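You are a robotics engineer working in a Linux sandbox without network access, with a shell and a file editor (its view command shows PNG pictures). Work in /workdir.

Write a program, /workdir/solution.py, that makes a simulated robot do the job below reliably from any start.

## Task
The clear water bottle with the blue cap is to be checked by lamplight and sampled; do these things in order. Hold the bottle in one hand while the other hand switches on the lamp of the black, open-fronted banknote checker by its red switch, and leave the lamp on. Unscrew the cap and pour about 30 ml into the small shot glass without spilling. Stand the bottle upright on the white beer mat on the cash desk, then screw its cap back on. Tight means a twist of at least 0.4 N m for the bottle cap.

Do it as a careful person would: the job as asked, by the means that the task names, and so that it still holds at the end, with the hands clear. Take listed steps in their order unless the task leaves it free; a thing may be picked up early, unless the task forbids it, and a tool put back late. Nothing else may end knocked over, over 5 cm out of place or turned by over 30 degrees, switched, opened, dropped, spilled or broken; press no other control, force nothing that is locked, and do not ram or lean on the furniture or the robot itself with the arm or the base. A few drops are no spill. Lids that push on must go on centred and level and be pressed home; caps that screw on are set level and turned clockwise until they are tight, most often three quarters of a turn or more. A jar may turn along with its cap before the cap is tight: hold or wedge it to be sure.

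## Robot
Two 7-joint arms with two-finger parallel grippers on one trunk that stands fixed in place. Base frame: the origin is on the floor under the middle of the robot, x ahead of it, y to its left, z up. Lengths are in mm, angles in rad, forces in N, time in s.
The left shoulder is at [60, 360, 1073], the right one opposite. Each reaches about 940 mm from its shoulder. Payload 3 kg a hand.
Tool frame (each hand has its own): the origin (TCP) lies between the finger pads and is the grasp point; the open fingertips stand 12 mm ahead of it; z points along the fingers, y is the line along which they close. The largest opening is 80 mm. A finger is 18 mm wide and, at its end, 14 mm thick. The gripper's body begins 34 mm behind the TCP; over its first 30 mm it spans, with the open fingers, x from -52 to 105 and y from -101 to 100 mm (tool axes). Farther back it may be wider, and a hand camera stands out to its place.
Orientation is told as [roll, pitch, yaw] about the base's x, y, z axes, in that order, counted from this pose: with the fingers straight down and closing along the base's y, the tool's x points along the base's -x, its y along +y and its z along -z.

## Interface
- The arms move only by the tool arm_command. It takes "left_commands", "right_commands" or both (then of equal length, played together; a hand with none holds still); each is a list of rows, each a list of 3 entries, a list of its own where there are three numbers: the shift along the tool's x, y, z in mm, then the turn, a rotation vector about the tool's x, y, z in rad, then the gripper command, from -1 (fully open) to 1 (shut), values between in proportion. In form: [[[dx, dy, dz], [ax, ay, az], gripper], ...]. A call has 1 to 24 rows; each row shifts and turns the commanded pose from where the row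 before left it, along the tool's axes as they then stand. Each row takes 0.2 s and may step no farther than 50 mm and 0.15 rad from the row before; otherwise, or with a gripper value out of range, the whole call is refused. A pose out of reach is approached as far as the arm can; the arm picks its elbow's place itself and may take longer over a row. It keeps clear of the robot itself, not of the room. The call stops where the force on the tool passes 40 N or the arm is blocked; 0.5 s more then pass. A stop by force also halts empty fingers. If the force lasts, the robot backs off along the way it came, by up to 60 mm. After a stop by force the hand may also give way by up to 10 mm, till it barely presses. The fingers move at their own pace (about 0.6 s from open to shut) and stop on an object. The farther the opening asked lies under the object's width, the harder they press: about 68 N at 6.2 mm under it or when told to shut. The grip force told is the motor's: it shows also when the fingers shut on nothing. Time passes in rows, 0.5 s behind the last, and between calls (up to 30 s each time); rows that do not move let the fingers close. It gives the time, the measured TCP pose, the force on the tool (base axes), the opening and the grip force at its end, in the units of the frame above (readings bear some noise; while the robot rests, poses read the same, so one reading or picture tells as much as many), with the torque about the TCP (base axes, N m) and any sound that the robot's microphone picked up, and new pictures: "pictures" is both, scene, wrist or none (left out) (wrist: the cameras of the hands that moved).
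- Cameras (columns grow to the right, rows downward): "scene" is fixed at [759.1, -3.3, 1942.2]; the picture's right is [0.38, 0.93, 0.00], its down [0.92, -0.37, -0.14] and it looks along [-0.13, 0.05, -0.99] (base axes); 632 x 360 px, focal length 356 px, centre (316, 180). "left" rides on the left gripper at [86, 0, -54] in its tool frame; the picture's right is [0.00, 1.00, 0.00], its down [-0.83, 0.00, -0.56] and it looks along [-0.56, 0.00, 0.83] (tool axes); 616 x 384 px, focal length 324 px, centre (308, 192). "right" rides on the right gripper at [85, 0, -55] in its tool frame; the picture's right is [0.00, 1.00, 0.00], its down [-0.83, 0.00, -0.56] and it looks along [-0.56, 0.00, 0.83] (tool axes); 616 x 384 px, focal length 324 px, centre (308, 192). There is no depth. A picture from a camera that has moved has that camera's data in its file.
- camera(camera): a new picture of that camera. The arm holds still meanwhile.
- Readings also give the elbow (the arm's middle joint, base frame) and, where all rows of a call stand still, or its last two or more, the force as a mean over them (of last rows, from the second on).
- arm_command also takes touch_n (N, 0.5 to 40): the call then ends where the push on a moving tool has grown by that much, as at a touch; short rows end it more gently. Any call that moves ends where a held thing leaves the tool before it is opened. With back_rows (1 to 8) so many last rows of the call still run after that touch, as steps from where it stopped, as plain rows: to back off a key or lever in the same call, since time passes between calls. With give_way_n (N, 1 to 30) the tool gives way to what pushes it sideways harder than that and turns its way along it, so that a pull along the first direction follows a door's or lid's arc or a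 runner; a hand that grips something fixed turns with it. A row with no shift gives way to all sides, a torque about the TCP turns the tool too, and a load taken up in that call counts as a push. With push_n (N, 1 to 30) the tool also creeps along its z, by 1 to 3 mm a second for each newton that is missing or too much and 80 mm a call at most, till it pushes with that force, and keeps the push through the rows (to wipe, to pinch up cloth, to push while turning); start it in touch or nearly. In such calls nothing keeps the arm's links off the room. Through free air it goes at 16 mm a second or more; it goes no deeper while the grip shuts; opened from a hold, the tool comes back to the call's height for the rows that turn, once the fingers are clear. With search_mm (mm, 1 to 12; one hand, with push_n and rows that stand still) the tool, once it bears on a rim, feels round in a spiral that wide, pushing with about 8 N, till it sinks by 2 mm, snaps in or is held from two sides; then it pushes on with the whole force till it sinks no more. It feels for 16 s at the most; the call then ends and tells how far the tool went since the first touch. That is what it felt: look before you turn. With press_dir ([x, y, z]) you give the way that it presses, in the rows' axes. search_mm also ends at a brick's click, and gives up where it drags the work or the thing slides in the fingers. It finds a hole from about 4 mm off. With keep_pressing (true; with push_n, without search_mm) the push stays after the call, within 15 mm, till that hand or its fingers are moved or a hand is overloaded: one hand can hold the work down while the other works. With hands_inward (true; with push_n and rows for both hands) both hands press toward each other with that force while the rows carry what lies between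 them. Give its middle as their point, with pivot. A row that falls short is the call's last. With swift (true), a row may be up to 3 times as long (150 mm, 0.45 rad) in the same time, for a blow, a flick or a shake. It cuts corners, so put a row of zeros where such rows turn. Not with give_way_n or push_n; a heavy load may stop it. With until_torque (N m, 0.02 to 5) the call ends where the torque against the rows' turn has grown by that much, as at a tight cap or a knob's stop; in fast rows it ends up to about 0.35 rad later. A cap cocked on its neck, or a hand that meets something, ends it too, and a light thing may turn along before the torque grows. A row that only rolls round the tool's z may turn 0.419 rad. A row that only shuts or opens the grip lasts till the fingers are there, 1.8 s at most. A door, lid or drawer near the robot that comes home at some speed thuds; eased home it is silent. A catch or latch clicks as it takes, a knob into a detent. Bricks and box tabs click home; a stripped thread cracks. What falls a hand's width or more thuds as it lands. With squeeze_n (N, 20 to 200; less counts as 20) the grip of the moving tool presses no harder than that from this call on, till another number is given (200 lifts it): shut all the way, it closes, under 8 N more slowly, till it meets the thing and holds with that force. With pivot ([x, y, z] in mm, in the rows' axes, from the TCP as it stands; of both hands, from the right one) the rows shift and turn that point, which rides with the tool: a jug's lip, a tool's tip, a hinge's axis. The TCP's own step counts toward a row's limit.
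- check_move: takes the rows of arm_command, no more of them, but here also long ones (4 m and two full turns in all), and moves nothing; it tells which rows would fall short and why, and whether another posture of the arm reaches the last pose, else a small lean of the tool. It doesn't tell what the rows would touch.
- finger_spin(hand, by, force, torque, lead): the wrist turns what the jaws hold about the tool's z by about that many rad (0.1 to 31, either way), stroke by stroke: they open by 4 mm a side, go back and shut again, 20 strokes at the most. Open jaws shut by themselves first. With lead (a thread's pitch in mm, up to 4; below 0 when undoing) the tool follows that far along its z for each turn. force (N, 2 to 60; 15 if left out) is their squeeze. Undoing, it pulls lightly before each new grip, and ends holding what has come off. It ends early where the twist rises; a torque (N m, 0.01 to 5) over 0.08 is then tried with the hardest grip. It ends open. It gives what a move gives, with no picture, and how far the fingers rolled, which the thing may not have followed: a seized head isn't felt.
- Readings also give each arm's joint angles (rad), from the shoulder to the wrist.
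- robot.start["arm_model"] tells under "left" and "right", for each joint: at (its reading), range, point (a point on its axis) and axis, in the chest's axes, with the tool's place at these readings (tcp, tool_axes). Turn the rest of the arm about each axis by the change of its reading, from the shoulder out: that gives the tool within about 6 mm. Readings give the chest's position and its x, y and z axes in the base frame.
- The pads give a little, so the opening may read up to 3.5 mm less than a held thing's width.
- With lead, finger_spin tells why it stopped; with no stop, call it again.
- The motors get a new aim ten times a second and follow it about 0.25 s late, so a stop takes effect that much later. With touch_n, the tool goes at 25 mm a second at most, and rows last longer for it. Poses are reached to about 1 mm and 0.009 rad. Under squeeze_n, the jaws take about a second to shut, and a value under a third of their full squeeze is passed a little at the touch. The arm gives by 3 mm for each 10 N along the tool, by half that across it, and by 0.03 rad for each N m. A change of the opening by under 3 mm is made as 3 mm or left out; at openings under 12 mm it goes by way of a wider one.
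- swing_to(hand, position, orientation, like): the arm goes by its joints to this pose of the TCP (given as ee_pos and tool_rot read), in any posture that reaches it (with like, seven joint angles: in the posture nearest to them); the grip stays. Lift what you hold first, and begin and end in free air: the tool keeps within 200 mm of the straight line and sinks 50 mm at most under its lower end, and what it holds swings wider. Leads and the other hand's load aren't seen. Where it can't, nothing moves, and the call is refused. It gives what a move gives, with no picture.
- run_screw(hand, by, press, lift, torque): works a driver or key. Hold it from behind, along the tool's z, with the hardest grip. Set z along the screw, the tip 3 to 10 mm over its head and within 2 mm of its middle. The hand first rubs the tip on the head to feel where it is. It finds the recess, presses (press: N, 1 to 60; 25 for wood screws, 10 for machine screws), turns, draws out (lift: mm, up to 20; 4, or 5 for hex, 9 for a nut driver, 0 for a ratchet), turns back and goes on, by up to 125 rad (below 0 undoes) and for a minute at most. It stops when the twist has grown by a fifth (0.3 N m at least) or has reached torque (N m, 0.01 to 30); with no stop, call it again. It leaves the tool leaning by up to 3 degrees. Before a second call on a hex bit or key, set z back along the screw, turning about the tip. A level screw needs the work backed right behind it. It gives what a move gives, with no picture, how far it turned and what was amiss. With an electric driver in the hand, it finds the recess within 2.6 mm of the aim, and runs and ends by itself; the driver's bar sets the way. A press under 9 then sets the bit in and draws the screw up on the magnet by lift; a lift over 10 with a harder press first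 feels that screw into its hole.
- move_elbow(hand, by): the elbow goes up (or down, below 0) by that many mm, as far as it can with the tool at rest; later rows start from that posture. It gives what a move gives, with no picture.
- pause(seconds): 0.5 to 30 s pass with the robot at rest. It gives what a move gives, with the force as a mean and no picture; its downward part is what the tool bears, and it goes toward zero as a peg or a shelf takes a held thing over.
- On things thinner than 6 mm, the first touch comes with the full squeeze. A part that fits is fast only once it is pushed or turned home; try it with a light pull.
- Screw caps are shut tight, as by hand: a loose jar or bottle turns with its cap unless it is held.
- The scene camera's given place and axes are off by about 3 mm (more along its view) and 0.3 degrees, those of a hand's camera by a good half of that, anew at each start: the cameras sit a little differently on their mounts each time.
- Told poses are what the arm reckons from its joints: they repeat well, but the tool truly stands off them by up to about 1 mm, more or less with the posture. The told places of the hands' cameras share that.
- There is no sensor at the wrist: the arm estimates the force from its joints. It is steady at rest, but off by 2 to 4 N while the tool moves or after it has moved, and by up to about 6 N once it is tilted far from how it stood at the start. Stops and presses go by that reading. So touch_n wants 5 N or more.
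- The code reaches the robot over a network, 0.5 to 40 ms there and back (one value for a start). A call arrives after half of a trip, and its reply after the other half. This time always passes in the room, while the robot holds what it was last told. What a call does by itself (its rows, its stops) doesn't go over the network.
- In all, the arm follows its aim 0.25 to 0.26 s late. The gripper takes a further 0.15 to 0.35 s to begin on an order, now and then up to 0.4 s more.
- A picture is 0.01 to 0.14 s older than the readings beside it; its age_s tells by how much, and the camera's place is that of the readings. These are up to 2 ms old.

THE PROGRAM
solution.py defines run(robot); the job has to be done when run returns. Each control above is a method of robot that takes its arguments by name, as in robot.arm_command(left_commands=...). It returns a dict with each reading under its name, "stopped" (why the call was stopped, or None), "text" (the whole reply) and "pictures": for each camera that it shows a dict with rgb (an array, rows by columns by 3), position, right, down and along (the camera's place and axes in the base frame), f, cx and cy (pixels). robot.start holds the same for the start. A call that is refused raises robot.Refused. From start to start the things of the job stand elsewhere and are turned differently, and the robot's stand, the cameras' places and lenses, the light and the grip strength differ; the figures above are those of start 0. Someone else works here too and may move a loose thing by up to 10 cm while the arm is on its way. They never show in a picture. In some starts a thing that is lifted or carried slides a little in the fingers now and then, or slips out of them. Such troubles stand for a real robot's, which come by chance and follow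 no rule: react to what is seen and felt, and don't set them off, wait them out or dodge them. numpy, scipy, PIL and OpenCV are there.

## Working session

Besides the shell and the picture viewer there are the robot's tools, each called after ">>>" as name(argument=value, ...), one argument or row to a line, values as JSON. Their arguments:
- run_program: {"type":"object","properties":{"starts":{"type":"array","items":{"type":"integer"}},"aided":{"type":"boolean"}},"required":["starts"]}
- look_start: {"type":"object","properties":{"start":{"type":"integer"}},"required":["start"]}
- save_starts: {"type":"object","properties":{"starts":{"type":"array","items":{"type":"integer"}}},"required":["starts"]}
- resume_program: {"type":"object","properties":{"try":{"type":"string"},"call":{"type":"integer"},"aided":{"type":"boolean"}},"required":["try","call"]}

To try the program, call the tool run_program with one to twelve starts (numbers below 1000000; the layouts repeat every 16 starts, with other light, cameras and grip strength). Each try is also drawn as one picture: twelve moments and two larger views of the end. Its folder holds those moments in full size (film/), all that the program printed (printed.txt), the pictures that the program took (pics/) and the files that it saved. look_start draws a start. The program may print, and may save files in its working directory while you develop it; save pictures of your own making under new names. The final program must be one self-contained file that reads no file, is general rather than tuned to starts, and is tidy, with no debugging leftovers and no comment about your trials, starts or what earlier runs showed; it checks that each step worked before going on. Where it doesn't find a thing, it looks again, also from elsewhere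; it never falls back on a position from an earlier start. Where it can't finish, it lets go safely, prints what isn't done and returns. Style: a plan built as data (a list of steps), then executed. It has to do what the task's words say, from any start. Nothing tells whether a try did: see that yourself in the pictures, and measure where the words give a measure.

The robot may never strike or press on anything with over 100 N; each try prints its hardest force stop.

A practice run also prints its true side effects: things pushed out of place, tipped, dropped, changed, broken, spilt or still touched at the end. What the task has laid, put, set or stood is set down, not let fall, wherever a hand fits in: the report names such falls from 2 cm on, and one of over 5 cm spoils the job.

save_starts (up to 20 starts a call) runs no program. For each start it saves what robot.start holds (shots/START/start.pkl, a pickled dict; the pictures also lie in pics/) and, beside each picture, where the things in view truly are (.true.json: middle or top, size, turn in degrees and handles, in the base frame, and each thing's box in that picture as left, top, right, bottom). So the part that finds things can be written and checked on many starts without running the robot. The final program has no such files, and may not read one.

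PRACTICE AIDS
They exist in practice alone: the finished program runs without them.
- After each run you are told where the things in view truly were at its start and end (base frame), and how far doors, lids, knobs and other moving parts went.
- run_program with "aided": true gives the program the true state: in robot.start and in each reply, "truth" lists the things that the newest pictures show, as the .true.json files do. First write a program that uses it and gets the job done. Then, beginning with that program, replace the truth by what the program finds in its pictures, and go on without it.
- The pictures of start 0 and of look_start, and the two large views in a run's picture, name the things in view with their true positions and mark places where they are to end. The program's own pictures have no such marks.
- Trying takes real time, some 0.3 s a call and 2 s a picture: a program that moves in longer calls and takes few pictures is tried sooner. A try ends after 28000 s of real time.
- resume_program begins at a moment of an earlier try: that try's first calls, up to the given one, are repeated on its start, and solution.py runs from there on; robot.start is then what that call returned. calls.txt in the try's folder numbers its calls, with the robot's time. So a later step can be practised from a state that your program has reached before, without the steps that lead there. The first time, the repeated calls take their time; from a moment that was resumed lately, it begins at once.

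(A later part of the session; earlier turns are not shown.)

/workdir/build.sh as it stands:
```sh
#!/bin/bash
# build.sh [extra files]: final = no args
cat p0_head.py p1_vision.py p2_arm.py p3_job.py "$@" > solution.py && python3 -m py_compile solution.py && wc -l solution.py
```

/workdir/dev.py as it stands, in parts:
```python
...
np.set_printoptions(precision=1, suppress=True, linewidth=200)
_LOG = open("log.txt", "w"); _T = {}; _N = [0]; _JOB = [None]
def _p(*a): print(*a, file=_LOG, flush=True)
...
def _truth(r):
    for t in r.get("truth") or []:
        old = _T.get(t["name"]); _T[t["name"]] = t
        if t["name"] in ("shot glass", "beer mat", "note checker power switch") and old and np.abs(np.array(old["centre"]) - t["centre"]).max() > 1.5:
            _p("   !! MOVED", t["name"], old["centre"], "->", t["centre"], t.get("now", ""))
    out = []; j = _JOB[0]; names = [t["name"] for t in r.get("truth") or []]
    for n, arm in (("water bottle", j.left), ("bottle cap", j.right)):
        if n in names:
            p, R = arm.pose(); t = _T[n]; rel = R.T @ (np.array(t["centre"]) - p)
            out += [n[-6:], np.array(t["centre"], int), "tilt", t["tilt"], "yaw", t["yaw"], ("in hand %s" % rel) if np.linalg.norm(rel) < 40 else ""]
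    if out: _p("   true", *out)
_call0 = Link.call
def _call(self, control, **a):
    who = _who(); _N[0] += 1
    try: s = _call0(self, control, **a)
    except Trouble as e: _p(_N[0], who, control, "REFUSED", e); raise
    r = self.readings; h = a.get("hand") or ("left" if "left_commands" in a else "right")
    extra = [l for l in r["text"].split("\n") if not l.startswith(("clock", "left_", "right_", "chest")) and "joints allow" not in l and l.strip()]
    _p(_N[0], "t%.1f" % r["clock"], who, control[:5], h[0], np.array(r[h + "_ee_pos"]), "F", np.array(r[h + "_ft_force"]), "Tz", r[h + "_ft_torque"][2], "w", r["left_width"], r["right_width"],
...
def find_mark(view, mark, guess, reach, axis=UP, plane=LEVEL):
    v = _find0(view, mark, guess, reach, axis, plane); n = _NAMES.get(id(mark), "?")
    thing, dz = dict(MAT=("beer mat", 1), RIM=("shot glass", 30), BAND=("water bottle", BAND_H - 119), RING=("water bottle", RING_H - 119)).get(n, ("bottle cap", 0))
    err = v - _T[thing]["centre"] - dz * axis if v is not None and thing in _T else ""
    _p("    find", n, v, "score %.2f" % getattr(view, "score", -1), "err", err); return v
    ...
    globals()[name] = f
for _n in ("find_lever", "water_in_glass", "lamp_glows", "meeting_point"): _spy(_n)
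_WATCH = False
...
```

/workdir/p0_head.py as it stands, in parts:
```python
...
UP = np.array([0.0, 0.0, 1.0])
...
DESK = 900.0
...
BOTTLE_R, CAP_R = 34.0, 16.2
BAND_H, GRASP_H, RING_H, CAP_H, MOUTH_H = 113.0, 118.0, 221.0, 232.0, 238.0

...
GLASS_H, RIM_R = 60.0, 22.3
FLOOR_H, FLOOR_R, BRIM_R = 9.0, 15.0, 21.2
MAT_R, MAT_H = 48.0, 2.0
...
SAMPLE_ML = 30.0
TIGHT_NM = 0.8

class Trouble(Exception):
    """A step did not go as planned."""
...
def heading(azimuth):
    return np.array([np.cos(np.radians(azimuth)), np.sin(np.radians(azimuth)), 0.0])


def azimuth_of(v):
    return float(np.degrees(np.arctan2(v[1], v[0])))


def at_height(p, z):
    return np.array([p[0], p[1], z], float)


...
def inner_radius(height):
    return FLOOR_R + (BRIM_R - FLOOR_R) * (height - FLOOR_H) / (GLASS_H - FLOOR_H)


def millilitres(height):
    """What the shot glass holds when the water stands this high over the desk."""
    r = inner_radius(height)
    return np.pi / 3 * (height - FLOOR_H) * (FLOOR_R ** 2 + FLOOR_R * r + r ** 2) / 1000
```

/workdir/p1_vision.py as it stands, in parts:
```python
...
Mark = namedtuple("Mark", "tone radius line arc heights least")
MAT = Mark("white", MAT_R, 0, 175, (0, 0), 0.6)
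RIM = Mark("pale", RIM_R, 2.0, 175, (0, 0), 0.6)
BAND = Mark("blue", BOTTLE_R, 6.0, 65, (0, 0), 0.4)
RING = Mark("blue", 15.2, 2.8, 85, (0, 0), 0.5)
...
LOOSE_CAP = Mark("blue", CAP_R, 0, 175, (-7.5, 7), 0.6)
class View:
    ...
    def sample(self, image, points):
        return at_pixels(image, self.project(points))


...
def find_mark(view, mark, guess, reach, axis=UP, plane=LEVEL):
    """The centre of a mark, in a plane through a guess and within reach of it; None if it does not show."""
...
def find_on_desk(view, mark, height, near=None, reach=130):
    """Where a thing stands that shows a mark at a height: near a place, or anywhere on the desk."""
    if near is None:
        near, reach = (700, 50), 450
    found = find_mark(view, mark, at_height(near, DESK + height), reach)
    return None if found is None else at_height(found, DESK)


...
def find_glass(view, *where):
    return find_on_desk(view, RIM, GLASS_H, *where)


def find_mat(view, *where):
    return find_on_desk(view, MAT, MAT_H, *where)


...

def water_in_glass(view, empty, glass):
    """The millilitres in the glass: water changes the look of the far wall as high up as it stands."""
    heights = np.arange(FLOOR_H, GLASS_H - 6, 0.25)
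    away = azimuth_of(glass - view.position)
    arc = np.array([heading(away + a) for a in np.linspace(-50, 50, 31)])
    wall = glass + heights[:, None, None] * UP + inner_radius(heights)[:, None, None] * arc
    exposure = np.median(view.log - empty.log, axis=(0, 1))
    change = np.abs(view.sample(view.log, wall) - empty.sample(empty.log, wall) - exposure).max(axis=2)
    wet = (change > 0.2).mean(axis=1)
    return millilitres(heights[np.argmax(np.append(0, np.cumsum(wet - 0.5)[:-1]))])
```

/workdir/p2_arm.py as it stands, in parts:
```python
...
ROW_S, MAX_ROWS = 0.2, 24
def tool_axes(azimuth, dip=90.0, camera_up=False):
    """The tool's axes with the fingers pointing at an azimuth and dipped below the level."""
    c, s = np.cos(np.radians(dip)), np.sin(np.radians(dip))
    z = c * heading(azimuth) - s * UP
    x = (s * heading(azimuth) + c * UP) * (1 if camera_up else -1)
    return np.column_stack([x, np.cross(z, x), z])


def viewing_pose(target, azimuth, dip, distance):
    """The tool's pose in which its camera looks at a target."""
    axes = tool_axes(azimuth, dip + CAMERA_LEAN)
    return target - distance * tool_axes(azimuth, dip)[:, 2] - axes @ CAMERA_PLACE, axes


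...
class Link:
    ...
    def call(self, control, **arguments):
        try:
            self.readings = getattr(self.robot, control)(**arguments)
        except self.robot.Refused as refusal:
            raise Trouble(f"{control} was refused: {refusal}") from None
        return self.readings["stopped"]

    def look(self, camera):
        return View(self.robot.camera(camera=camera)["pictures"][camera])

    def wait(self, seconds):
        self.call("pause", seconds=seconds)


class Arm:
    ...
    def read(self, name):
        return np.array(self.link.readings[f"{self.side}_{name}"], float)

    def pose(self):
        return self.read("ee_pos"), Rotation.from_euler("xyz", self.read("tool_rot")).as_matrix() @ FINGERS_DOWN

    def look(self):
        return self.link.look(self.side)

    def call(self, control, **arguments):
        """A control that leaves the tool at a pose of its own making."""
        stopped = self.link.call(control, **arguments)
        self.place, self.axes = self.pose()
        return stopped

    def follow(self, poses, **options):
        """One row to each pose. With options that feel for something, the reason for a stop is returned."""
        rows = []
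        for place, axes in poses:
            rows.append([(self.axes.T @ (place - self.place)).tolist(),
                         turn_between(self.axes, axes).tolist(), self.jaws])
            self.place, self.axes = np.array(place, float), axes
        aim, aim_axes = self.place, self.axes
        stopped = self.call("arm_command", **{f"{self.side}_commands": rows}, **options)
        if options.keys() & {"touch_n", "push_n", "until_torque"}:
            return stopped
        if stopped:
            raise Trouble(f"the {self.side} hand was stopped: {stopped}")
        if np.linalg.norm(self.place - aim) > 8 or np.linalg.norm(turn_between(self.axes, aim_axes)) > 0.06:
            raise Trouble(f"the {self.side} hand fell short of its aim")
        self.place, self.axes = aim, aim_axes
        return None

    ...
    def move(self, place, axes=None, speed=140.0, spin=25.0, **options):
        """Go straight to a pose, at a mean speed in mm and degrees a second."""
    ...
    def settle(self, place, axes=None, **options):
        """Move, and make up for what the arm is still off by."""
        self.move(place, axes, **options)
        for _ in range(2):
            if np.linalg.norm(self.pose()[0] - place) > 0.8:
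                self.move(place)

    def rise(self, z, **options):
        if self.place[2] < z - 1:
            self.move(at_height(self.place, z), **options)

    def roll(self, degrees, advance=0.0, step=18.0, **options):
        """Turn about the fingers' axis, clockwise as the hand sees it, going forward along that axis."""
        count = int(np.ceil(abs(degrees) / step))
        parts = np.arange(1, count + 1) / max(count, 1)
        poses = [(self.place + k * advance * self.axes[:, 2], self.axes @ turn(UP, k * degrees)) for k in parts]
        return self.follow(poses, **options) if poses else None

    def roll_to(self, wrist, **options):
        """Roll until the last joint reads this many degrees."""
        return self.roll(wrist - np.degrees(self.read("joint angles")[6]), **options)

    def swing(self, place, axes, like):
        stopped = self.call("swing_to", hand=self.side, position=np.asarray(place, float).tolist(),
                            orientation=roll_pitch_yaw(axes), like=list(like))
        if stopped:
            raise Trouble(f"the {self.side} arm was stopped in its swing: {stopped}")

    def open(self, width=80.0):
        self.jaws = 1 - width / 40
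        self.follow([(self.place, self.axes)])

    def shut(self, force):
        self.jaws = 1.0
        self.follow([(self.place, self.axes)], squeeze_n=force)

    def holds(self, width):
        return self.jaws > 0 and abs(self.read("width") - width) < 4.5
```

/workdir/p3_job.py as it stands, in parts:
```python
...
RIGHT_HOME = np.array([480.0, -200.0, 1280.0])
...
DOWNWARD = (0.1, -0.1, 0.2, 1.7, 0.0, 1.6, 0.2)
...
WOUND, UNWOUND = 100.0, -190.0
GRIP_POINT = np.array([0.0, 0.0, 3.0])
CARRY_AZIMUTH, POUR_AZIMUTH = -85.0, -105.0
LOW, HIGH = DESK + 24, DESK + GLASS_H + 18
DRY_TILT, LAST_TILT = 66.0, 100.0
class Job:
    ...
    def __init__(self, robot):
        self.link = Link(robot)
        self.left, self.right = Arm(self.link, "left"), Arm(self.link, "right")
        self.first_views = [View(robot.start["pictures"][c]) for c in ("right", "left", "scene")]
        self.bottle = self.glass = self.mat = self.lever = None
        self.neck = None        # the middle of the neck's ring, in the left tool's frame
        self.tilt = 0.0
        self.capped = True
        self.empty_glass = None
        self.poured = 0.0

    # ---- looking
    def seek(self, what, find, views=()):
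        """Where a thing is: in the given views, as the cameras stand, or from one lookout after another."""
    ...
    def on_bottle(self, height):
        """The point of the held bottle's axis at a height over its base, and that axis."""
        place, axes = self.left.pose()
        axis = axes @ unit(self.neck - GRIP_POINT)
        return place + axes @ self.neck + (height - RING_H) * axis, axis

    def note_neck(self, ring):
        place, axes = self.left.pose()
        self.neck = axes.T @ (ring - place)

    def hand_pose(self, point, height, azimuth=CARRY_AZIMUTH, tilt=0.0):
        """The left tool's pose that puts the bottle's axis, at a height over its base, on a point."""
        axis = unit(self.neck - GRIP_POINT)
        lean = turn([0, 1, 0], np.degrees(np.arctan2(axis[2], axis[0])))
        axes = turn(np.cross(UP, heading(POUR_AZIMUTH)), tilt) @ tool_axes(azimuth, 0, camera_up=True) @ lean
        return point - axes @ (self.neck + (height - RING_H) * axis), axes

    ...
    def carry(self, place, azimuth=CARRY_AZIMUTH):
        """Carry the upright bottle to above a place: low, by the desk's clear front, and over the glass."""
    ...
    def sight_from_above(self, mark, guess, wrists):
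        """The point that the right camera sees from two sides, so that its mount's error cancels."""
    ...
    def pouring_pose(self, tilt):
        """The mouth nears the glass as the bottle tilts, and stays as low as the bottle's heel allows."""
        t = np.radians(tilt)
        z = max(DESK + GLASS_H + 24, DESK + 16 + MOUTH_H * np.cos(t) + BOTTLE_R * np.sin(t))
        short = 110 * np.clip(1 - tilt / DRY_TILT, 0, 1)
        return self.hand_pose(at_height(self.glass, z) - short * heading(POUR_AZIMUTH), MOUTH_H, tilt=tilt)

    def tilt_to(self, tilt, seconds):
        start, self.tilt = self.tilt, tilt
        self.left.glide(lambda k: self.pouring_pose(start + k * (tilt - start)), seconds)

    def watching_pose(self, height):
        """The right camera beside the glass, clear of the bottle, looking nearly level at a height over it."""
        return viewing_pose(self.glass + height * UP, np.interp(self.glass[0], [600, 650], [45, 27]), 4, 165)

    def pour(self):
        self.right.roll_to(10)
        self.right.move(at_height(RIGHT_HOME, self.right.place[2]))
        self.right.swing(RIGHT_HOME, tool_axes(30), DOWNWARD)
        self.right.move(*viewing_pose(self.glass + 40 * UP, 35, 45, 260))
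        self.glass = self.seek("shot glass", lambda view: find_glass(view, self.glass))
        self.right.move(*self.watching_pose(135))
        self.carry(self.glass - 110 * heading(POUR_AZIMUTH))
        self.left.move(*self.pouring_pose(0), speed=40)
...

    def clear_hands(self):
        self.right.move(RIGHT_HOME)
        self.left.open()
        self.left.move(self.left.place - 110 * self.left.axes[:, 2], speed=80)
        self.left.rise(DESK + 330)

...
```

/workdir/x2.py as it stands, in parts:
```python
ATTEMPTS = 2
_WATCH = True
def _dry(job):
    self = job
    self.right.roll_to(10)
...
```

View /workdir/v/fill.png

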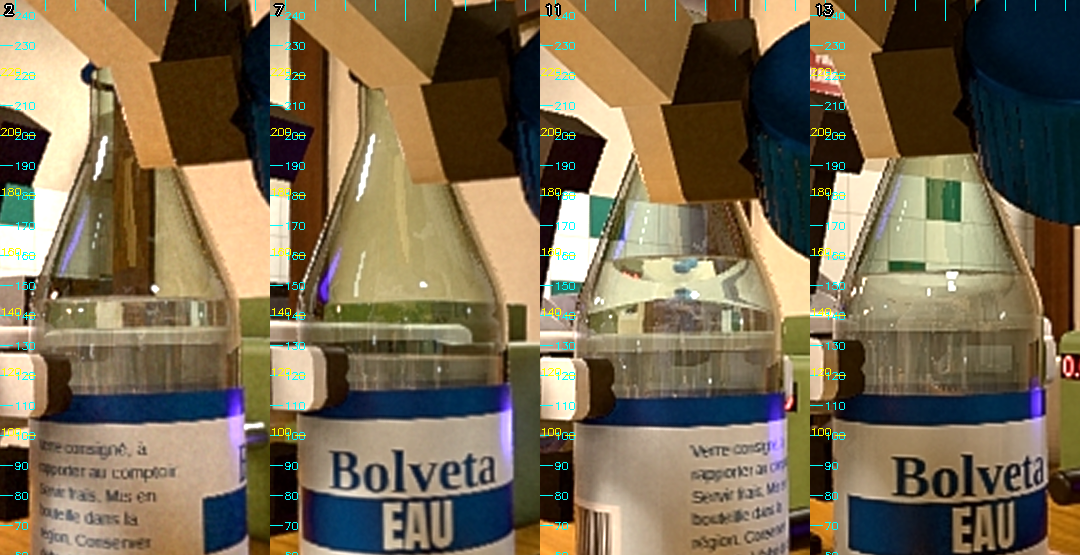

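```bash
cd /workdir && python3 - <<'E'
import re
s=open('p2_arm.py').read()
s=s.replace('''        """One row to each pose. With options that feel for something, the reason for a stop is returned."""
        rows = []
''','''        """One row to each pose. With options that feel for something, the reason for a stop is returned."""
        if len(poses) > MAX_ROWS:
            return self.follow(poses[:MAX_ROWS], **options) or self.follow(poses[MAX_ROWS:], **options)
        rows = []
''')
s=s.replace('''    def open(self, width=80.0):
        self.jaws = 1 - width / 40
        self.follow([(self.place, self.axes)])

    def shut(self, force):
        self.jaws = 1.0
        self.follow([(self.place, self.axes)], squeeze_n=force)
''','''    def stand(self, rows=1, **options):
        """Rows in which the tool stands still."""
        return self.call("arm_command", **{f"{self.side}_commands": [[[0, 0, 0], [0, 0, 0], self.jaws]] * rows},
                         **options)

    def open(self, width=80.0):
        self.jaws = 1 - width / 40
        self.stand()

    def shut(self, force):
        self.jaws = 1.0
        self.stand(squeeze_n=force)
''')
open('p2_arm.py','w').write(s)

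s=open('p0_head.py').read()
s=s.replace("113.0, 118.0, 221.0, 232.0, 238.0","113.0, 118.0, 222.0, 232.0, 238.0").replace("TIGHT_NM = 0.8","TIGHT_NM = 0.75")
open('p0_head.py','w').write(s)

s=open('p1_vision.py').read()
s=s.replace('''RIM = Mark("pale"''','''MAT_FRONT = Mark("white", MAT_R, 0, 95, (0, 0), 0.6)
RIM = Mark("pale"''')
a=s.index("def water_in_glass")
s=s[:a]+'''def water_level(view, before, glass, old_level):
    """How high the water stands in the glass: it changes the look of the far wall as far up as it has risen."""
    heights = np.arange(old_level, GLASS_H - 6, 0.25)
    away = azimuth_of(glass - view.position)
    arc = np.array([heading(away + a) for a in np.linspace(-50, 50, 31)])
    wall = glass + heights[:, None, None] * UP + inner_radius(heights)[:, None, None] * arc
    exposure = np.median(view.log - before.log, axis=(0, 1))
    change = np.abs(view.sample(view.log, wall) - before.sample(before.log, wall) - exposure).max(axis=2)
    wet = (change > 0.2).mean(axis=1)
    return heights[np.argmax(np.append(0, np.cumsum(wet - 0.5)[:-1]))]
'''
open('p1_vision.py','w').write(s)

s=open('p3_job.py').read()
s=s.replace('''        self.empty_glass = None
        self.poured = 0.0
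''','''        self.level = FLOOR_H    # how high the water stands in the glass
''')
a=s.index("    def pour(self):"); b=s.index("    def clear_hands")
s=s[:a]+'''    def bring_to_glass(self):
        """Tilt the bottle toward the glass, short of pouring, until the camera sees its neck where it should be."""
        self.right.roll_to(10)
        self.right.move(at_height(RIGHT_HOME, self.right.place[2]))
        self.right.swing(RIGHT_HOME, tool_axes(30), DOWNWARD)
        self.right.move(*viewing_pose(self.glass + 40 * UP, 35, 45, 260))
        self.glass = self.seek("shot glass", lambda view: find_glass(view, self.glass))
        self.right.move(*self.watching_pose(135))
        self.carry(self.glass - 110 * heading(POUR_AZIMUTH))
        self.confirm_glass(self.right.look())
        self.left.move(*self.pouring_pose(0), speed=40)
        self.tilt_to(35, 3)
        self.tilt_to(DRY_TILT, 4)
        for _ in range(3):
            view = self.right.look()
            self.confirm_glass(view)
            ring, axis = self.on_bottle(RING_H)
            ring = find_mark(view, RING, ring, 30, axis, np.array([heading(POUR_AZIMUTH), UP]))
            if ring is None:
                raise Trouble("the bottle's neck is not over the glass")
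            self.note_neck(ring)
            before = self.left.place
            self.left.move(*self.pouring_pose(self.tilt), speed=10, spin=4)
            if np.linalg.norm(self.left.place - before) < 8:
                return

    def confirm_glass(self, view):
        glass = find_glass(view, self.glass, 20)
        if glass is None:
            raise Trouble("the shot glass is not where it was")
        self.glass = glass

    def pour(self):
        self.bring_to_glass()
        self.right.move(*self.watching_pose(82))
        before, old_level = self.right.look(), self.level
        history = [(self.link.readings["clock"], millilitres(old_level))]
        while self.tilt < LAST_TILT:
            self.level = water_level(self.right.look(), before, self.glass, old_level)
            poured = millilitres(self.level)
            history.append((self.link.readings["clock"], poured))
            (then, earlier), (now, _) = history[max(0, len(history) - 3)], history[-1]
            flow = (poured - earlier) / max(now - then, 0.5)
            if poured + 1.0 * flow > SAMPLE_ML + 2:
                break
            if flow < 2.5:
                self.tilt_to(self.tilt + (1.0 if poured < 0.5 else 0.4), 0.6)
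            else:
                self.link.wait(0.5)
        self.tilt_to(self.tilt - 8, 1.0)
        self.link.wait(1.5)
        self.level = water_level(self.right.look(), before, self.glass, old_level)
        print(f"poured {millilitres(self.level):.1f} ml")
        self.tilt_to(45, 3)
        self.tilt_to(0, 3)

    # ---- the mat

    def stand_on_mat(self):
        self.right.rise(DESK + 300)
        self.right.move(*viewing_pose(self.mat, 40, 55, 400))
        self.mat = self.seek("beer mat", lambda view: find_mat(view, self.mat))
        self.carry(self.mat)
        if find_on_desk(self.right.look(), MAT_FRONT, MAT_H, self.mat, 8) is None:
            raise Trouble("the beer mat is not under the bottle")
        self.left.settle(*self.hand_pose(at_height(self.mat, LOW), 0), speed=40)
        if not self.left.move(self.left.place - 32 * UP, speed=8, touch_n=5):
            raise Trouble("the bottle does not reach the mat")
        self.left.open()
        self.neck = GRIP_POINT + [RING_H - GRASP_H, 0, 0]
        self.left.move(*self.hand_pose(self.mat + MAT_H * UP, 0), speed=30)
        self.left.shut(60)
        if not self.left.holds(2 * BOTTLE_R):
            raise Trouble("the bottle does not stand between the fingers")
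        if find_on_desk(self.right.look(), MAT_FRONT, MAT_H, self.mat, 8) is None:
            raise Trouble("the bottle does not stand on the beer mat")

    def screw_on(self):
        foot = self.mat + MAT_H * UP
        self.right.rise(foot[2] + RING_H + 55)
        self.right.move(foot + (RING_H + 55) * UP, tool_axes(30))
        ring = self.sight_from_above(RING, foot + RING_H * UP, (UNWOUND + 180, UNWOUND))
        place, axes = self.right.pose()
        find_mark(self.right.look(), LOOSE_CAP, place + 6 * axes[:, 2], 15, -axes[:, 2])
        self.right.settle(at_height(ring, foot[2] + MOUTH_H + 22), tool_axes(azimuth_of(-axes[:, 0])), speed=30)
        self.right.move(at_height(ring, foot[2] + MOUTH_H - 4), speed=12, touch_n=5)
        if self.right.place[2] > foot[2] + MOUTH_H + 9:
            self.right.stand(5, push_n=6, search_mm=6)
        self.right.roll_to(WOUND, step=12, push_n=5, until_torque=0.25)
        if np.degrees(self.right.read("joint angles")[6]) < UNWOUND + 200:
            self.right.roll_to(UNWOUND, advance=-3)
            raise Trouble("the cap sits askew")
        if not self.right.move(self.right.place + 10 * UP, speed=10, touch_n=6):
            raise Trouble("the cap has not caught its thread")
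        self.capped = True
        for _ in range(3):
            self.right.open(44)
            self.right.roll_to(WOUND - 100)
            self.right.shut(200)
            if self.right.roll(100, step=5, until_torque=TIGHT_NM):
                break
        else:
            raise Trouble("the cap does not get tight")
        self.right.open(56)
        self.right.move(ring + 55 * UP, speed=50)

'''+s[b:]
open('p3_job.py','w').write(s)
s=open('dev.py').read()
s=s.replace('"water_in_glass"','"water_level"').replace('MAT=("beer mat", 1),','MAT=("beer mat", 1), MAT_FRONT=("beer mat", 1),')
s=s.replace('''    if out: _p("   true", *out)''','''    if out: _p("   true", *out)
    for n in ("water bottle", "bottle cap"):
        if n in names:
            arm = j.left if n == "water bottle" else j.right
            p, R = arm.pose(); rel = R.T @ (np.array(_T[n]["centre"]) - p); held = arm.jaws > 0 and np.linalg.norm(rel) < 60
            old = _REL.get(n)
            if old is not None and arm.jaws > 0 and np.linalg.norm(rel - old) > 2.8: _p("   !! SLID", n, old, "->", rel)
            _REL[n] = rel if held else None''')
s=s.replace('_LOG = open("log.txt", "w");','_REL = {}; _LOG = open("log.txt", "w");')
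s=s.replace('''if t["name"] in ("shot glass", "beer mat", "note checker power switch") and old''','''if (t["name"] not in ("water bottle", "bottle cap") or (t["name"] == "water bottle" and _JOB[0].left.jaws < 0)) and old''')
open('dev.py','w').write(s)
open('x3.py','w').write('_WATCH = True\nATTEMPTS = 2\n')
E
./build.sh dev.py x3.py
```

```text
850 solution.py
```

>>> run_program(
  starts=[1,3,4,5,6,7,8,9,10,12,14,15],
  aided=true,
)

```text
start 1: the program ran to its end; ended at 55 s after 65 calls; force stops 0; side effects: water bottle is still touched; picture: runs/012_start1/film.png
truly, at the start (base frame, mm): water bottle middle [586.0, 152.0, 1019.0], turned -39.0 degrees; note checker power switch middle [959.0, -100.0, 1021.0], turned to -25.0 degrees (shut -25.0, open 25.0); shot glass middle [583.0, -164.0, 930.0], turned -145.0 degrees; beer mat middle [641.0, -7.0, 901.0], turned -26.0 degrees; bottle cap middle [586.0, 152.0, 1132.0], turned -39.0 degrees; ink pad middle [620.0, 280.0, 906.0], turned -90.0 degrees; one-unit coin middle [600.0, 365.0, 901.0], turned -107.0 degrees; one-unit coin middle [600.0, 400.0, 901.0], turned -60.0 degrees; brass token middle [640.0, 400.0, 901.0], turned -88.0 degrees; two-unit coin middle [600.0, 435.0, 901.0], turned 15.0 degrees; brass token middle [640.0, 435.0, 901.0], turned 59.0 degrees; two-unit coin middle [600.0, 470.0, 901.0], turned 170.0 degrees; half-unit coin middle [640.0, 470.0, 901.0], turned 31.0 degrees; rubber stamp middle [740.0, 450.0, 939.0], turned 90.0 degrees
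truly, at the end (base frame, mm): water bottle middle [600.0, 0.0, 1024.0], turned -65.0 degrees; note checker power switch middle [960.0, -100.0, 1033.0], turned to 24.9 degrees (shut -25.0, open 25.0); shot glass middle [583.0, -164.0, 930.0], turned -145.0 degrees; beer mat middle [641.0, -7.0, 901.0], turned -26.0 degrees; bottle cap middle [601.0, -1.0, 1137.0], turned -65.0 degrees; banknote middle [770.0, -10.0, 900.0], its own corners [[742.0, 58.0, 900.0], [730.0, -72.0, 900.0], [798.0, -77.0, 901.0], [810.0, 52.0, 900.0]], 100% lying open; banknote without a foil stripe middle [750.0, 150.0, 900.0], its own corners [[709.0, 211.0, 900.0], [723.0, 82.0, 900.0], [791.0, 89.0, 900.0], [777.0, 218.0, 900.0]], 100% lying open; card terminal clear key middle [717.0, -201.0, 939.0], slid to -0.0 (shut 0.0, open 3.0); card terminal 7 key middle [744.0, -201.0, 939.0], slid to -0.0 (shut 0.0, open 3.0); card terminal 0 key middle [717.0, -230.0, 939.0], slid to -0.0 (shut 0.0, open 3.0); card terminal 4 key middle [771.0, -201.0, 939.0], slid to -0.0 (shut 0.0, open 3.0); card terminal 8 key middle [744.0, -230.0, 939.0], slid to -0.0 (shut 0.0, open 3.0); card terminal 1 key middle [798.0, -201.0, 939.0], slid to -0.0 (shut 0.0, open 3.0); card terminal OK key middle [717.0, -259.0, 939.0], slid to -0.0 (shut 0.0, open 3.0); card terminal 5 key middle [771.0, -230.0, 939.0], slid to -0.0 (shut 0.0, open 3.0); payment card middle [610.0, -270.0, 900.0], turned -90.0 degrees
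truly, parts that move: note checker power switch turns from -25 (shut) to 25 (open) degrees: -25 at the start, -25 to 24.9 on the way, 24.9 at the end; coin counter crank turns from 0 (shut) to 360 (open) degrees: -0 at the start, -0 to -0 on the way, -0 at the end; token drawer slides from 0 (shut) to 336 (open) mm: 0 at the start, 0 to 0 on the way, 0 at the end; card terminal 1 key slides from 0 (shut) to 3 (open) mm: -0 at the start, -0 to -0 on the way, -0 at the end; card terminal 4 key slides from 0 (shut) to 3 (open) mm: -0 at the start, -0 to -0 on the way, -0 at the end; card terminal 2 key slides from 0 (shut) to 3 (open) mm: -0 at the start, -0 to -0 on the way, -0 at the end; card terminal 7 key slides from 0 (shut) to 3 (open) mm: -0 at the start, -0 to -0 on the way, -0 at the end; card terminal 5 key slides from 0 (shut) to 3 (open) mm: -0 at the start, -0 to -0 on the way, -0 at the end
unscrew the cap: the top of the bottle is not to be seen
unscrew the cap: the top of the bottle is not to be seen
Not done: unscrew the cap; pour the sample; stand the bottle on the mat; screw the cap on; clear the hands

start 3: the program ran to its end; ended at 191 s after 263 calls; force stops 0; side effects: none; picture: runs/012_start3/film.png
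truly, at the start (base frame, mm): water bottle middle [609.0, 97.0, 1019.0], turned 104.0 degrees; note checker power switch middle [959.0, -150.0, 1021.0], turned to -25.0 degrees (shut -25.0, open 25.0); shot glass middle [596.0, -120.0, 930.0], turned 171.0 degrees; beer mat middle [640.0, -10.0, 901.0], turned 90.0 degrees; bottle cap middle [609.0, 97.0, 1132.0], turned 104.0 degrees; ink pad middle [620.0, 230.0, 906.0], turned -90.0 degrees; one-unit coin middle [600.0, 315.0, 901.0], turned -107.0 degrees
truly, at the end (base frame, mm): water bottle middle [643.0, -19.0, 1021.0], turned 82.0 degrees; note checker power switch middle [960.0, -150.0, 1033.0], turned to 24.9 degrees (shut -25.0, open 25.0); shot glass middle [596.0, -120.0, 930.0], turned 171.0 degrees; beer mat middle [640.0, -10.0, 901.0], turned 90.0 degrees; bottle cap middle [643.0, -19.0, 1134.0], turned 105.0 degrees; ink pad middle [620.0, 230.0, 906.0], turned -90.0 degrees; banknote without a foil stripe middle [750.0, 100.0, 900.0], its own corners [[709.0, 161.0, 900.0], [723.0, 32.0, 900.0], [791.0, 39.0, 900.0], [777.0, 168.0, 900.0]], 100% lying open; coin counter crank middle [847.0, 125.0, 945.0], turned to -0.0 degrees (shut 0.0, open 360.0); banknote middle [770.0, -60.0, 900.0], its own corners [[742.0, 8.0, 900.0], [731.0, -122.0, 900.0], [798.0, -127.0, 901.0], [810.0, 2.0, 900.0]], 100% lying open; one-unit coin middle [600.0, 315.0, 901.0], turned -107.0 degrees; brass token middle [640.0, 350.0, 901.0], turned -88.0 degrees; one-unit coin middle [600.0, 350.0, 901.0], turned -60.0 degrees; card terminal clear key middle [717.0, -251.0, 939.0], slid to -0.0 (shut 0.0, open 3.0); payment card middle [610.0, -320.0, 900.0], turned -90.0 degrees; card terminal 0 key middle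 [717.0, -280.0, 939.0], slid to -0.0 (shut 0.0, open 3.0); card terminal OK key middle [717.0, -309.0, 939.0], slid to -0.0 (shut 0.0, open 3.0)
truly, parts that move: note checker power switch turns from -25 (shut) to 25 (open) degrees: -25 at the start, -25 to 24.9 on the way, 24.9 at the end; coin counter crank turns from 0 (shut) to 360 (open) degrees: -0 at the start, -0 to -0 on the way, -0 at the end; label printer print key slides from 0 (shut) to 3 (open) mm: -0 at the start, -0 to -0 on the way, -0 at the end; token drawer slides from 0 (shut) to 336 (open) mm: 0 at the start, 0 to 0 on the way, 0 at the end; card terminal clear key slides from 0 (shut) to 3 (open) mm: -0 at the start, -0 to -0 on the way, -0 at the end; card terminal 1 key slides from 0 (shut) to 3 (open) mm: -0 at the start, -0 to -0 on the way, -0 at the end; card terminal 4 key slides from 0 (shut) to 3 (open) mm: -0 at the start, -0 to -0 on the way, -0 at the end; card terminal 2 key slides from 0 (shut) to 3 (open) mm: -0 at the start, -0 to -0 on the way, -0 at the end
poured 29.3 ml
stand the bottle on the mat: the beer mat is not under the bottle
Done.

start 4: the program ran to its end; ended at 182 s after 241 calls; force stops 0; side effects: none; picture: runs/012_start4/film.png
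truly, at the start (base frame, mm): water bottle middle [630.0, 144.0, 1019.0], turned -86.0 degrees; note checker power switch middle [959.0, -100.0, 1021.0], turned to -25.0 degrees (shut -25.0, open 25.0); shot glass middle [635.0, -147.0, 930.0], turned -8.0 degrees; beer mat middle [612.0, 11.0, 901.0], turned 98.0 degrees; bottle cap middle [630.0, 144.0, 1132.0], turned -86.0 degrees; till coffee key middle [800.0, -420.0, 1085.0], slid to -0.0 (shut 0.0, open 3.0); ink pad middle [620.0, 280.0, 906.0], turned -90.0 degrees; one-unit coin middle [600.0, 365.0, 901.0], turned -107.0 degrees; till soda key middle [800.0, -475.0, 1085.0], slid to -0.0 (shut 0.0, open 3.0)
truly, at the end (base frame, mm): water bottle middle [611.0, 4.0, 1021.0], turned -111.0 degrees; note checker power switch middle [959.0, -100.0, 1033.0], turned to 24.9 degrees (shut -25.0, open 25.0); shot glass middle [635.0, -147.0, 930.0], turned -8.0 degrees; beer mat middle [612.0, 11.0, 901.0], turned 98.0 degrees; bottle cap middle [611.0, 4.0, 1134.0], turned -88.0 degrees; ink pad middle [620.0, 280.0, 906.0], turned -90.0 degrees; banknote without a foil stripe middle [750.0, 150.0, 900.0], its own corners [[709.0, 211.0, 900.0], [723.0, 82.0, 900.0], [791.0, 89.0, 900.0], [777.0, 218.0, 900.0]], 100% lying open; coin counter crank middle [847.0, 175.0, 945.0], turned to -0.0 degrees (shut 0.0, open 360.0); banknote middle [770.0, -10.0, 900.0], its own corners [[742.0, 58.0, 900.0], [730.0, -72.0, 900.0], [798.0, -78.0, 901.0], [810.0, 52.0, 900.0]], 100% lying open; one-unit coin middle [600.0, 365.0, 901.0], turned -107.0 degrees; payment card middle [610.0, -270.0, 900.0], turned -90.0 degrees; card terminal clear key middle [717.0, -201.0, 939.0], slid to -0.0 (shut 0.0, open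 3.0); card terminal 0 key middle [717.0, -230.0, 939.0], slid to -0.0 (shut 0.0, open 3.0); card terminal OK key middle [717.0, -259.0, 939.0], slid to -0.0 (shut 0.0, open 3.0); one-unit coin middle [600.0, 400.0, 901.0], turned -60.0 degrees; brass token middle [640.0, 400.0, 901.0], turned -88.0 degrees
truly, parts that move: note checker power switch turns from -25 (shut) to 25 (open) degrees: -25 at the start, -25 to 24.9 on the way, 24.9 at the end; till coffee key slides from 0 (shut) to 3 (open) mm: -0 at the start, -0 to -0 on the way, -0 at the end; till soda key slides from 0 (shut) to 3 (open) mm: -0 at the start, -0 to -0 on the way, -0 at the end; coin counter crank turns from 0 (shut) to 360 (open) degrees: -0 at the start, -0 to -0 on the way, -0 at the end; token drawer slides from 0 (shut) to 336 (open) mm: 0 at the start, 0 to 0 on the way, 0 at the end; card terminal 1 key slides from 0 (shut) to 3 (open) mm: -0 at the start, -0 to -0 on the way, -0 at the end; card terminal 4 key slides from 0 (shut) to 3 (open) mm: -0 at the start, -0 to -0 on the way, -0 at the end; card terminal 2 key slides from 0 (shut) to 3 (open) mm: -0 at the start, -0 to -0 on the way, -0 at the end
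poured 31.6 ml
Done.

start 5: the program ran to its end; ended at 186 s after 304 calls; force stops 0; side effects: water bottle is still touched; water bottle/cap is still touched; picture: runs/012_start5/film.png
truly, at the start (base frame, mm): water bottle middle [788.0, 226.0, 1019.0], turned 15.0 degrees; note checker power switch middle [959.0, -150.0, 1021.0], turned to -25.0 degrees (shut -25.0, open 25.0); shot glass middle [567.0, -186.0, 930.0], turned -36.0 degrees; beer mat middle [601.0, -39.0, 901.0], turned 177.0 degrees; bottle cap middle [788.0, 226.0, 1132.0], turned 15.0 degrees
truly, at the end (base frame, mm): water bottle middle [592.0, -81.0, 1034.0], turned -30.0 degrees; note checker power switch middle [960.0, -150.0, 1033.0], turned to 24.9 degrees (shut -25.0, open 25.0); shot glass middle [567.0, -186.0, 930.0], turned -36.0 degrees; beer mat middle [601.0, -39.0, 901.0], turned 177.0 degrees; bottle cap middle [438.0, -59.0, 1324.0], turned 20.0 degrees; banknote middle [770.0, -60.0, 900.0], its own corners [[742.0, 8.0, 900.0], [730.0, -122.0, 900.0], [798.0, -128.0, 901.0], [810.0, 2.0, 900.0]], 100% lying open; card terminal clear key middle [717.0, -251.0, 939.0], slid to -0.0 (shut 0.0, open 3.0); card terminal 7 key middle [744.0, -251.0, 939.0], slid to -0.0 (shut 0.0, open 3.0); card terminal 0 key middle [717.0, -280.0, 939.0], slid to -0.0 (shut 0.0, open 3.0); card terminal 4 key middle [771.0, -251.0, 939.0], slid to -0.0 (shut 0.0, open 3.0); card terminal 8 key middle [744.0, -280.0, 939.0], slid to -0.0 (shut 0.0, open 3.0); banknote without a foil stripe middle [750.0, 100.0, 900.0], its own corners [[709.0, 161.0, 900.0], [723.0, 32.0, 900.0], [791.0, 39.0, 900.0], [777.0, 168.0, 900.0]], 100% lying open; payment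 card middle [610.0, -320.0, 900.0], turned -90.0 degrees; card terminal OK key middle [717.0, -309.0, 939.0], slid to -0.0 (shut 0.0, open 3.0); card terminal 1 key middle [798.0, -251.0, 939.0], slid to -0.0 (shut 0.0, open 3.0); card terminal 5 key middle [771.0, -280.0, 939.0], slid to -0.0 (shut 0.0, open 3.0)
truly, parts that move: note checker power switch turns from -25 (shut) to 25 (open) degrees: -25 at the start, -25 to 24.9 on the way, 24.9 at the end; label printer print key slides from 0 (shut) to 3 (open) mm: -0 at the start, -0 to -0 on the way, -0 at the end; coin counter crank turns from 0 (shut) to 360 (open) degrees: -0 at the start, -0 to -0 on the way, -0 at the end; token drawer slides from 0 (shut) to 336 (open) mm: 0 at the start, 0 to 0 on the way, 0 at the end; card terminal 1 key slides from 0 (shut) to 3 (open) mm: -0 at the start, -0 to -0 on the way, -0 at the end; card terminal 4 key slides from 0 (shut) to 3 (open) mm: -0 at the start, -0 to -0 on the way, -0 at the end; card terminal 2 key slides from 0 (shut) to 3 (open) mm: -0 at the start, -0 to -0 on the way, -0 at the end; card terminal 7 key slides from 0 (shut) to 3 (open) mm: -0 at the start, -0 to -0 on the way, -0 at the end
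poured 27.1 ml
stand the bottle on the mat: the beer mat is not to be seen
stand the bottle on the mat: the beer mat is not to be seen
Not done: stand the bottle on the mat; screw the cap on; clear the hands

start 6: the program ran to its end; ended at 168 s after 227 calls; force stops 0; side effects: water bottle is still touched; water bottle/cap is still touched; picture: runs/012_start6/film.png
truly, at the start (base frame, mm): water bottle middle [604.0, 219.0, 1019.0], turned 71.0 degrees; note checker power switch middle [959.0, -50.0, 1021.0], turned to -25.0 degrees (shut -25.0, open 25.0); shot glass middle [578.0, -79.0, 930.0], turned 166.0 degrees; beer mat middle [641.0, 23.0, 901.0], turned -2.0 degrees; bottle cap middle [604.0, 219.0, 1132.0], turned 71.0 degrees
truly, at the end (base frame, mm): water bottle middle [641.0, 19.0, 1021.0], turned 40.0 degrees; note checker power switch middle [960.0, -50.0, 1033.0], turned to 24.9 degrees (shut -25.0, open 25.0); shot glass middle [578.0, -79.0, 930.0], turned 166.0 degrees; beer mat middle [641.0, 23.0, 901.0], turned -2.0 degrees; bottle cap middle [641.0, 19.0, 1170.0], turned 10.0 degrees; banknote middle [770.0, 40.0, 900.0], its own corners [[742.0, 108.0, 900.0], [730.0, -22.0, 900.0], [798.0, -28.0, 901.0], [810.0, 102.0, 900.0]], 100% lying open; card terminal clear key middle [717.0, -151.0, 939.0], slid to -0.0 (shut 0.0, open 3.0); card terminal 7 key middle [744.0, -151.0, 939.0], slid to -0.0 (shut 0.0, open 3.0); card terminal 0 key middle [717.0, -180.0, 939.0], slid to -0.0 (shut 0.0, open 3.0); card terminal 4 key middle [771.0, -151.0, 939.0], slid to -0.0 (shut 0.0, open 3.0); banknote without a foil stripe middle [750.0, 200.0, 900.0], its own corners [[709.0, 261.0, 900.0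], [723.0, 132.0, 900.0], [791.0, 139.0, 900.0], [777.0, 268.0, 900.0]], 100% lying open; card terminal 8 key middle [744.0, -180.0, 939.0], slid to -0.0 (shut 0.0, open 3.0); card terminal 1 key middle [798.0, -151.0, 939.0], slid to -0.0 (shut 0.0, open 3.0); card terminal 5 key middle [771.0, -180.0, 939.0], slid to -0.0 (shut 0.0, open 3.0); card terminal OK key middle [717.0, -209.0, 939.0], slid to -0.0 (shut 0.0, open 3.0); card terminal 9 key middle [744.0, -209.0, 939.0], slid to -0.0 (shut 0.0, open 3.0)
truly, parts that move: note checker power switch turns from -25 (shut) to 25 (open) degrees: -25 at the start, -25 to 24.9 on the way, 24.9 at the end; coin counter crank turns from 0 (shut) to 360 (open) degrees: -0 at the start, -0 to -0 on the way, -0 at the end; label printer print key slides from 0 (shut) to 3 (open) mm: -0 at the start, -0 to -0 on the way, -0 at the end; token drawer slides from 0 (shut) to 336 (open) mm: 0 at the start, 0 to 0 on the way, 0 at the end; card terminal 1 key slides from 0 (shut) to 3 (open) mm: -0 at the start, -0 to -0 on the way, -0 at the end; card terminal 4 key slides from 0 (shut) to 3 (open) mm: -0 at the start, -0 to -0 on the way, -0 at the end; card terminal 2 key slides from 0 (shut) to 3 (open) mm: -0 at the start, -0 to -0 on the way, -0 at the end; card terminal 7 key slides from 0 (shut) to 3 (open) mm: -0 at the start, -0 to -0 on the way, -0 at the end
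poured 31.8 ml
screw the cap on: the cap sits askew
screw the cap on: the right hand fell short of its aim
Not done: screw the cap on; clear the hands

start 7: the program ran to its end; ended at 198 s after 266 calls; force stops 0; side effects: none; picture: runs/012_start7/film.png
truly, at the start (base frame, mm): water bottle middle [793.0, 172.0, 1019.0], turned 3.0 degrees; note checker power switch middle [959.0, -200.0, 1021.0], turned to -25.0 degrees (shut -25.0, open 25.0); shot glass middle [693.0, -236.0, 930.0], turned 152.0 degrees; beer mat middle [605.0, -76.0, 901.0], turned 121.0 degrees; bottle cap middle [793.0, 172.0, 1132.0], turned 3.0 degrees; one-unit coin middle [600.0, 265.0, 901.0], turned -107.0 degrees; card terminal clear key middle [717.0, -301.0, 939.0], slid to -0.0 (shut 0.0, open 3.0); ink pad middle [620.0, 180.0, 906.0], turned -90.0 degrees
truly, at the end (base frame, mm): water bottle middle [607.0, -81.0, 1021.0], turned -40.0 degrees; note checker power switch middle [959.0, -200.0, 1033.0], turned to 24.9 degrees (shut -25.0, open 25.0); shot glass middle [693.0, -236.0, 930.0], turned 152.0 degrees; beer mat middle [612.0, -76.0, 901.0], turned 121.0 degrees; bottle cap middle [607.0, -81.0, 1134.0], turned -22.0 degrees; ink pad middle [620.0, 180.0, 906.0], turned -90.0 degrees; banknote without a foil stripe middle [750.0, 50.0, 900.0], its own corners [[709.0, 111.0, 900.0], [723.0, -18.0, 900.0], [791.0, -11.0, 900.0], [777.0, 118.0, 900.0]], 100% lying open; coin counter crank middle [847.0, 75.0, 945.0], turned to -0.0 degrees (shut 0.0, open 360.0); one-unit coin middle [600.0, 265.0, 901.0], turned -107.0 degrees; banknote middle [770.0, -110.0, 900.0], its own corners [[742.0, -42.0, 900.0], [730.0, -172.0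, 900.0], [798.0, -178.0, 901.0], [810.0, -48.0, 900.0]], 100% lying open; one-unit coin middle [600.0, 300.0, 901.0], turned -60.0 degrees; brass token middle [640.0, 300.0, 901.0], turned -88.0 degrees; card terminal clear key middle [717.0, -301.0, 939.0], slid to -0.0 (shut 0.0, open 3.0); card terminal 0 key middle [717.0, -330.0, 939.0], slid to -0.0 (shut 0.0, open 3.0); payment card middle [610.0, -370.0, 900.0], turned -90.0 degrees; card terminal 7 key middle [744.0, -301.0, 939.0], slid to -0.0 (shut 0.0, open 3.0)
truly, parts that move: note checker power switch turns from -25 (shut) to 25 (open) degrees: -25 at the start, -25 to 24.9 on the way, 24.9 at the end; card terminal clear key slides from 0 (shut) to 3 (open) mm: -0 at the start, -0 to -0 on the way, -0 at the end; label printer print key slides from 0 (shut) to 3 (open) mm: -0 at the start, -0 to -0 on the way, -0 at the end; coin counter crank turns from 0 (shut) to 360 (open) degrees: -0 at the start, -0 to -0 on the way, -0 at the end; token drawer slides from 0 (shut) to 336 (open) mm: 0 at the start, 0 to 0 on the way, 0 at the end; card terminal 1 key slides from 0 (shut) to 3 (open) mm: -0 at the start, -0 to -0 on the way, -0 at the end; card terminal 4 key slides from 0 (shut) to 3 (open) mm: -0 at the start, -0 to -0 on the way, -0 at the end; card terminal 2 key slides from 0 (shut) to 3 (open) mm: -0 at the start, -0 to -0 on the way, -0 at the end
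poured 31.0 ml
Done.

start 8: the program ran to its end; ended at 181 s after 214 calls; force stops 0; side effects: water bottle is still touched; water bottle/cap is still touched; picture: runs/012_start8/film.png
truly, at the start (base frame, mm): water bottle middle [641.0, 209.0, 1019.0], turned -77.0 degrees; note checker power switch middle [959.0, -50.0, 1021.0], turned to -25.0 degrees (shut -25.0, open 25.0); shot glass middle [655.0, -118.0, 930.0], turned 93.0 degrees; beer mat middle [625.0, 68.0, 901.0], turned 24.0 degrees; bottle cap middle [641.0, 209.0, 1132.0], turned -77.0 degrees; till coffee key middle [800.0, -370.0, 1085.0], slid to -0.0 (shut 0.0, open 3.0); ink pad middle [620.0, 330.0, 906.0], turned -90.0 degrees; card terminal OK key middle [717.0, -209.0, 939.0], slid to -0.0 (shut 0.0, open 3.0); card terminal 0 key middle [717.0, -180.0, 939.0], slid to -0.0 (shut 0.0, open 3.0); card terminal clear key middle [717.0, -151.0, 939.0], slid to -0.0 (shut 0.0, open 3.0); payment card middle [610.0, -220.0, 900.0], turned -90.0 degrees; till soda key middle [800.0, -425.0, 1085.0], slid to -0.0 (shut 0.0, open 3.0); one-unit coin middle [600.0, 415.0, 901.0], turned -107.0 degrees; card terminal 9 key middle [744.0, -209.0, 939.0], slid to -0.0 (shut 0.0, open 3.0); card terminal 8 key middle [744.0, -180.0, 939.0], slid to -0.0 (shut 0.0, open 3.0); one-unit coin middle [600.0, 450.0, 901.0], turned -60.0 degrees
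truly, at the end (base frame, mm): water bottle middle [625.0, 68.0, 1021.0], turned -103.0 degrees; note checker power switch middle [959.0, -50.0, 1033.0], turned to 24.9 degrees (shut -25.0, open 25.0); shot glass middle [655.0, -118.0, 930.0], turned 93.0 degrees; beer mat middle [625.0, 68.0, 901.0], turned 24.0 degrees; bottle cap middle [625.0, 68.0, 1172.0], turned 38.0 degrees; banknote middle [770.0, 40.0, 900.0], its own corners [[742.0, 108.0, 900.0], [730.0, -22.0, 900.0], [798.0, -28.0, 901.0], [810.0, 102.0, 900.0]], 100% lying open; banknote without a foil stripe middle [750.0, 200.0, 900.0], its own corners [[709.0, 261.0, 900.0], [723.0, 132.0, 900.0], [791.0, 139.0, 900.0], [777.0, 268.0, 900.0]], 100% lying open; card terminal clear key middle [717.0, -151.0, 939.0], slid to -0.0 (shut 0.0, open 3.0); card terminal 7 key middle [744.0, -151.0, 939.0], slid to -0.0 (shut 0.0, open 3.0); card terminal 4 key middle [771.0, -151.0, 939.0], slid to -0.0 (shut 0.0, open 3.0); card terminal 0 key middle [717.0, -180.0, 939.0], slid to -0.0 (shut 0.0, open 3.0); coin counter crank middle [847.0, 225.0, 945.0], turned to -0.0 degrees (shut 0.0, open 360.0); ink pad middle [620.0, 330.0, 906.0], turned -90.0 degrees; card terminal 8 key middle [744.0, -180.0, 939.0], slid to -0.0 (shut 0.0, open 3.0); card terminal 1 key middle [798.0, -151.0, 939.0], slid to -0.0 (shut 0.0, open 3.0); card terminal 5 key middle [771.0, -180.0, 939.0], slid to -0.0 (shut 0.0, open 3.0)
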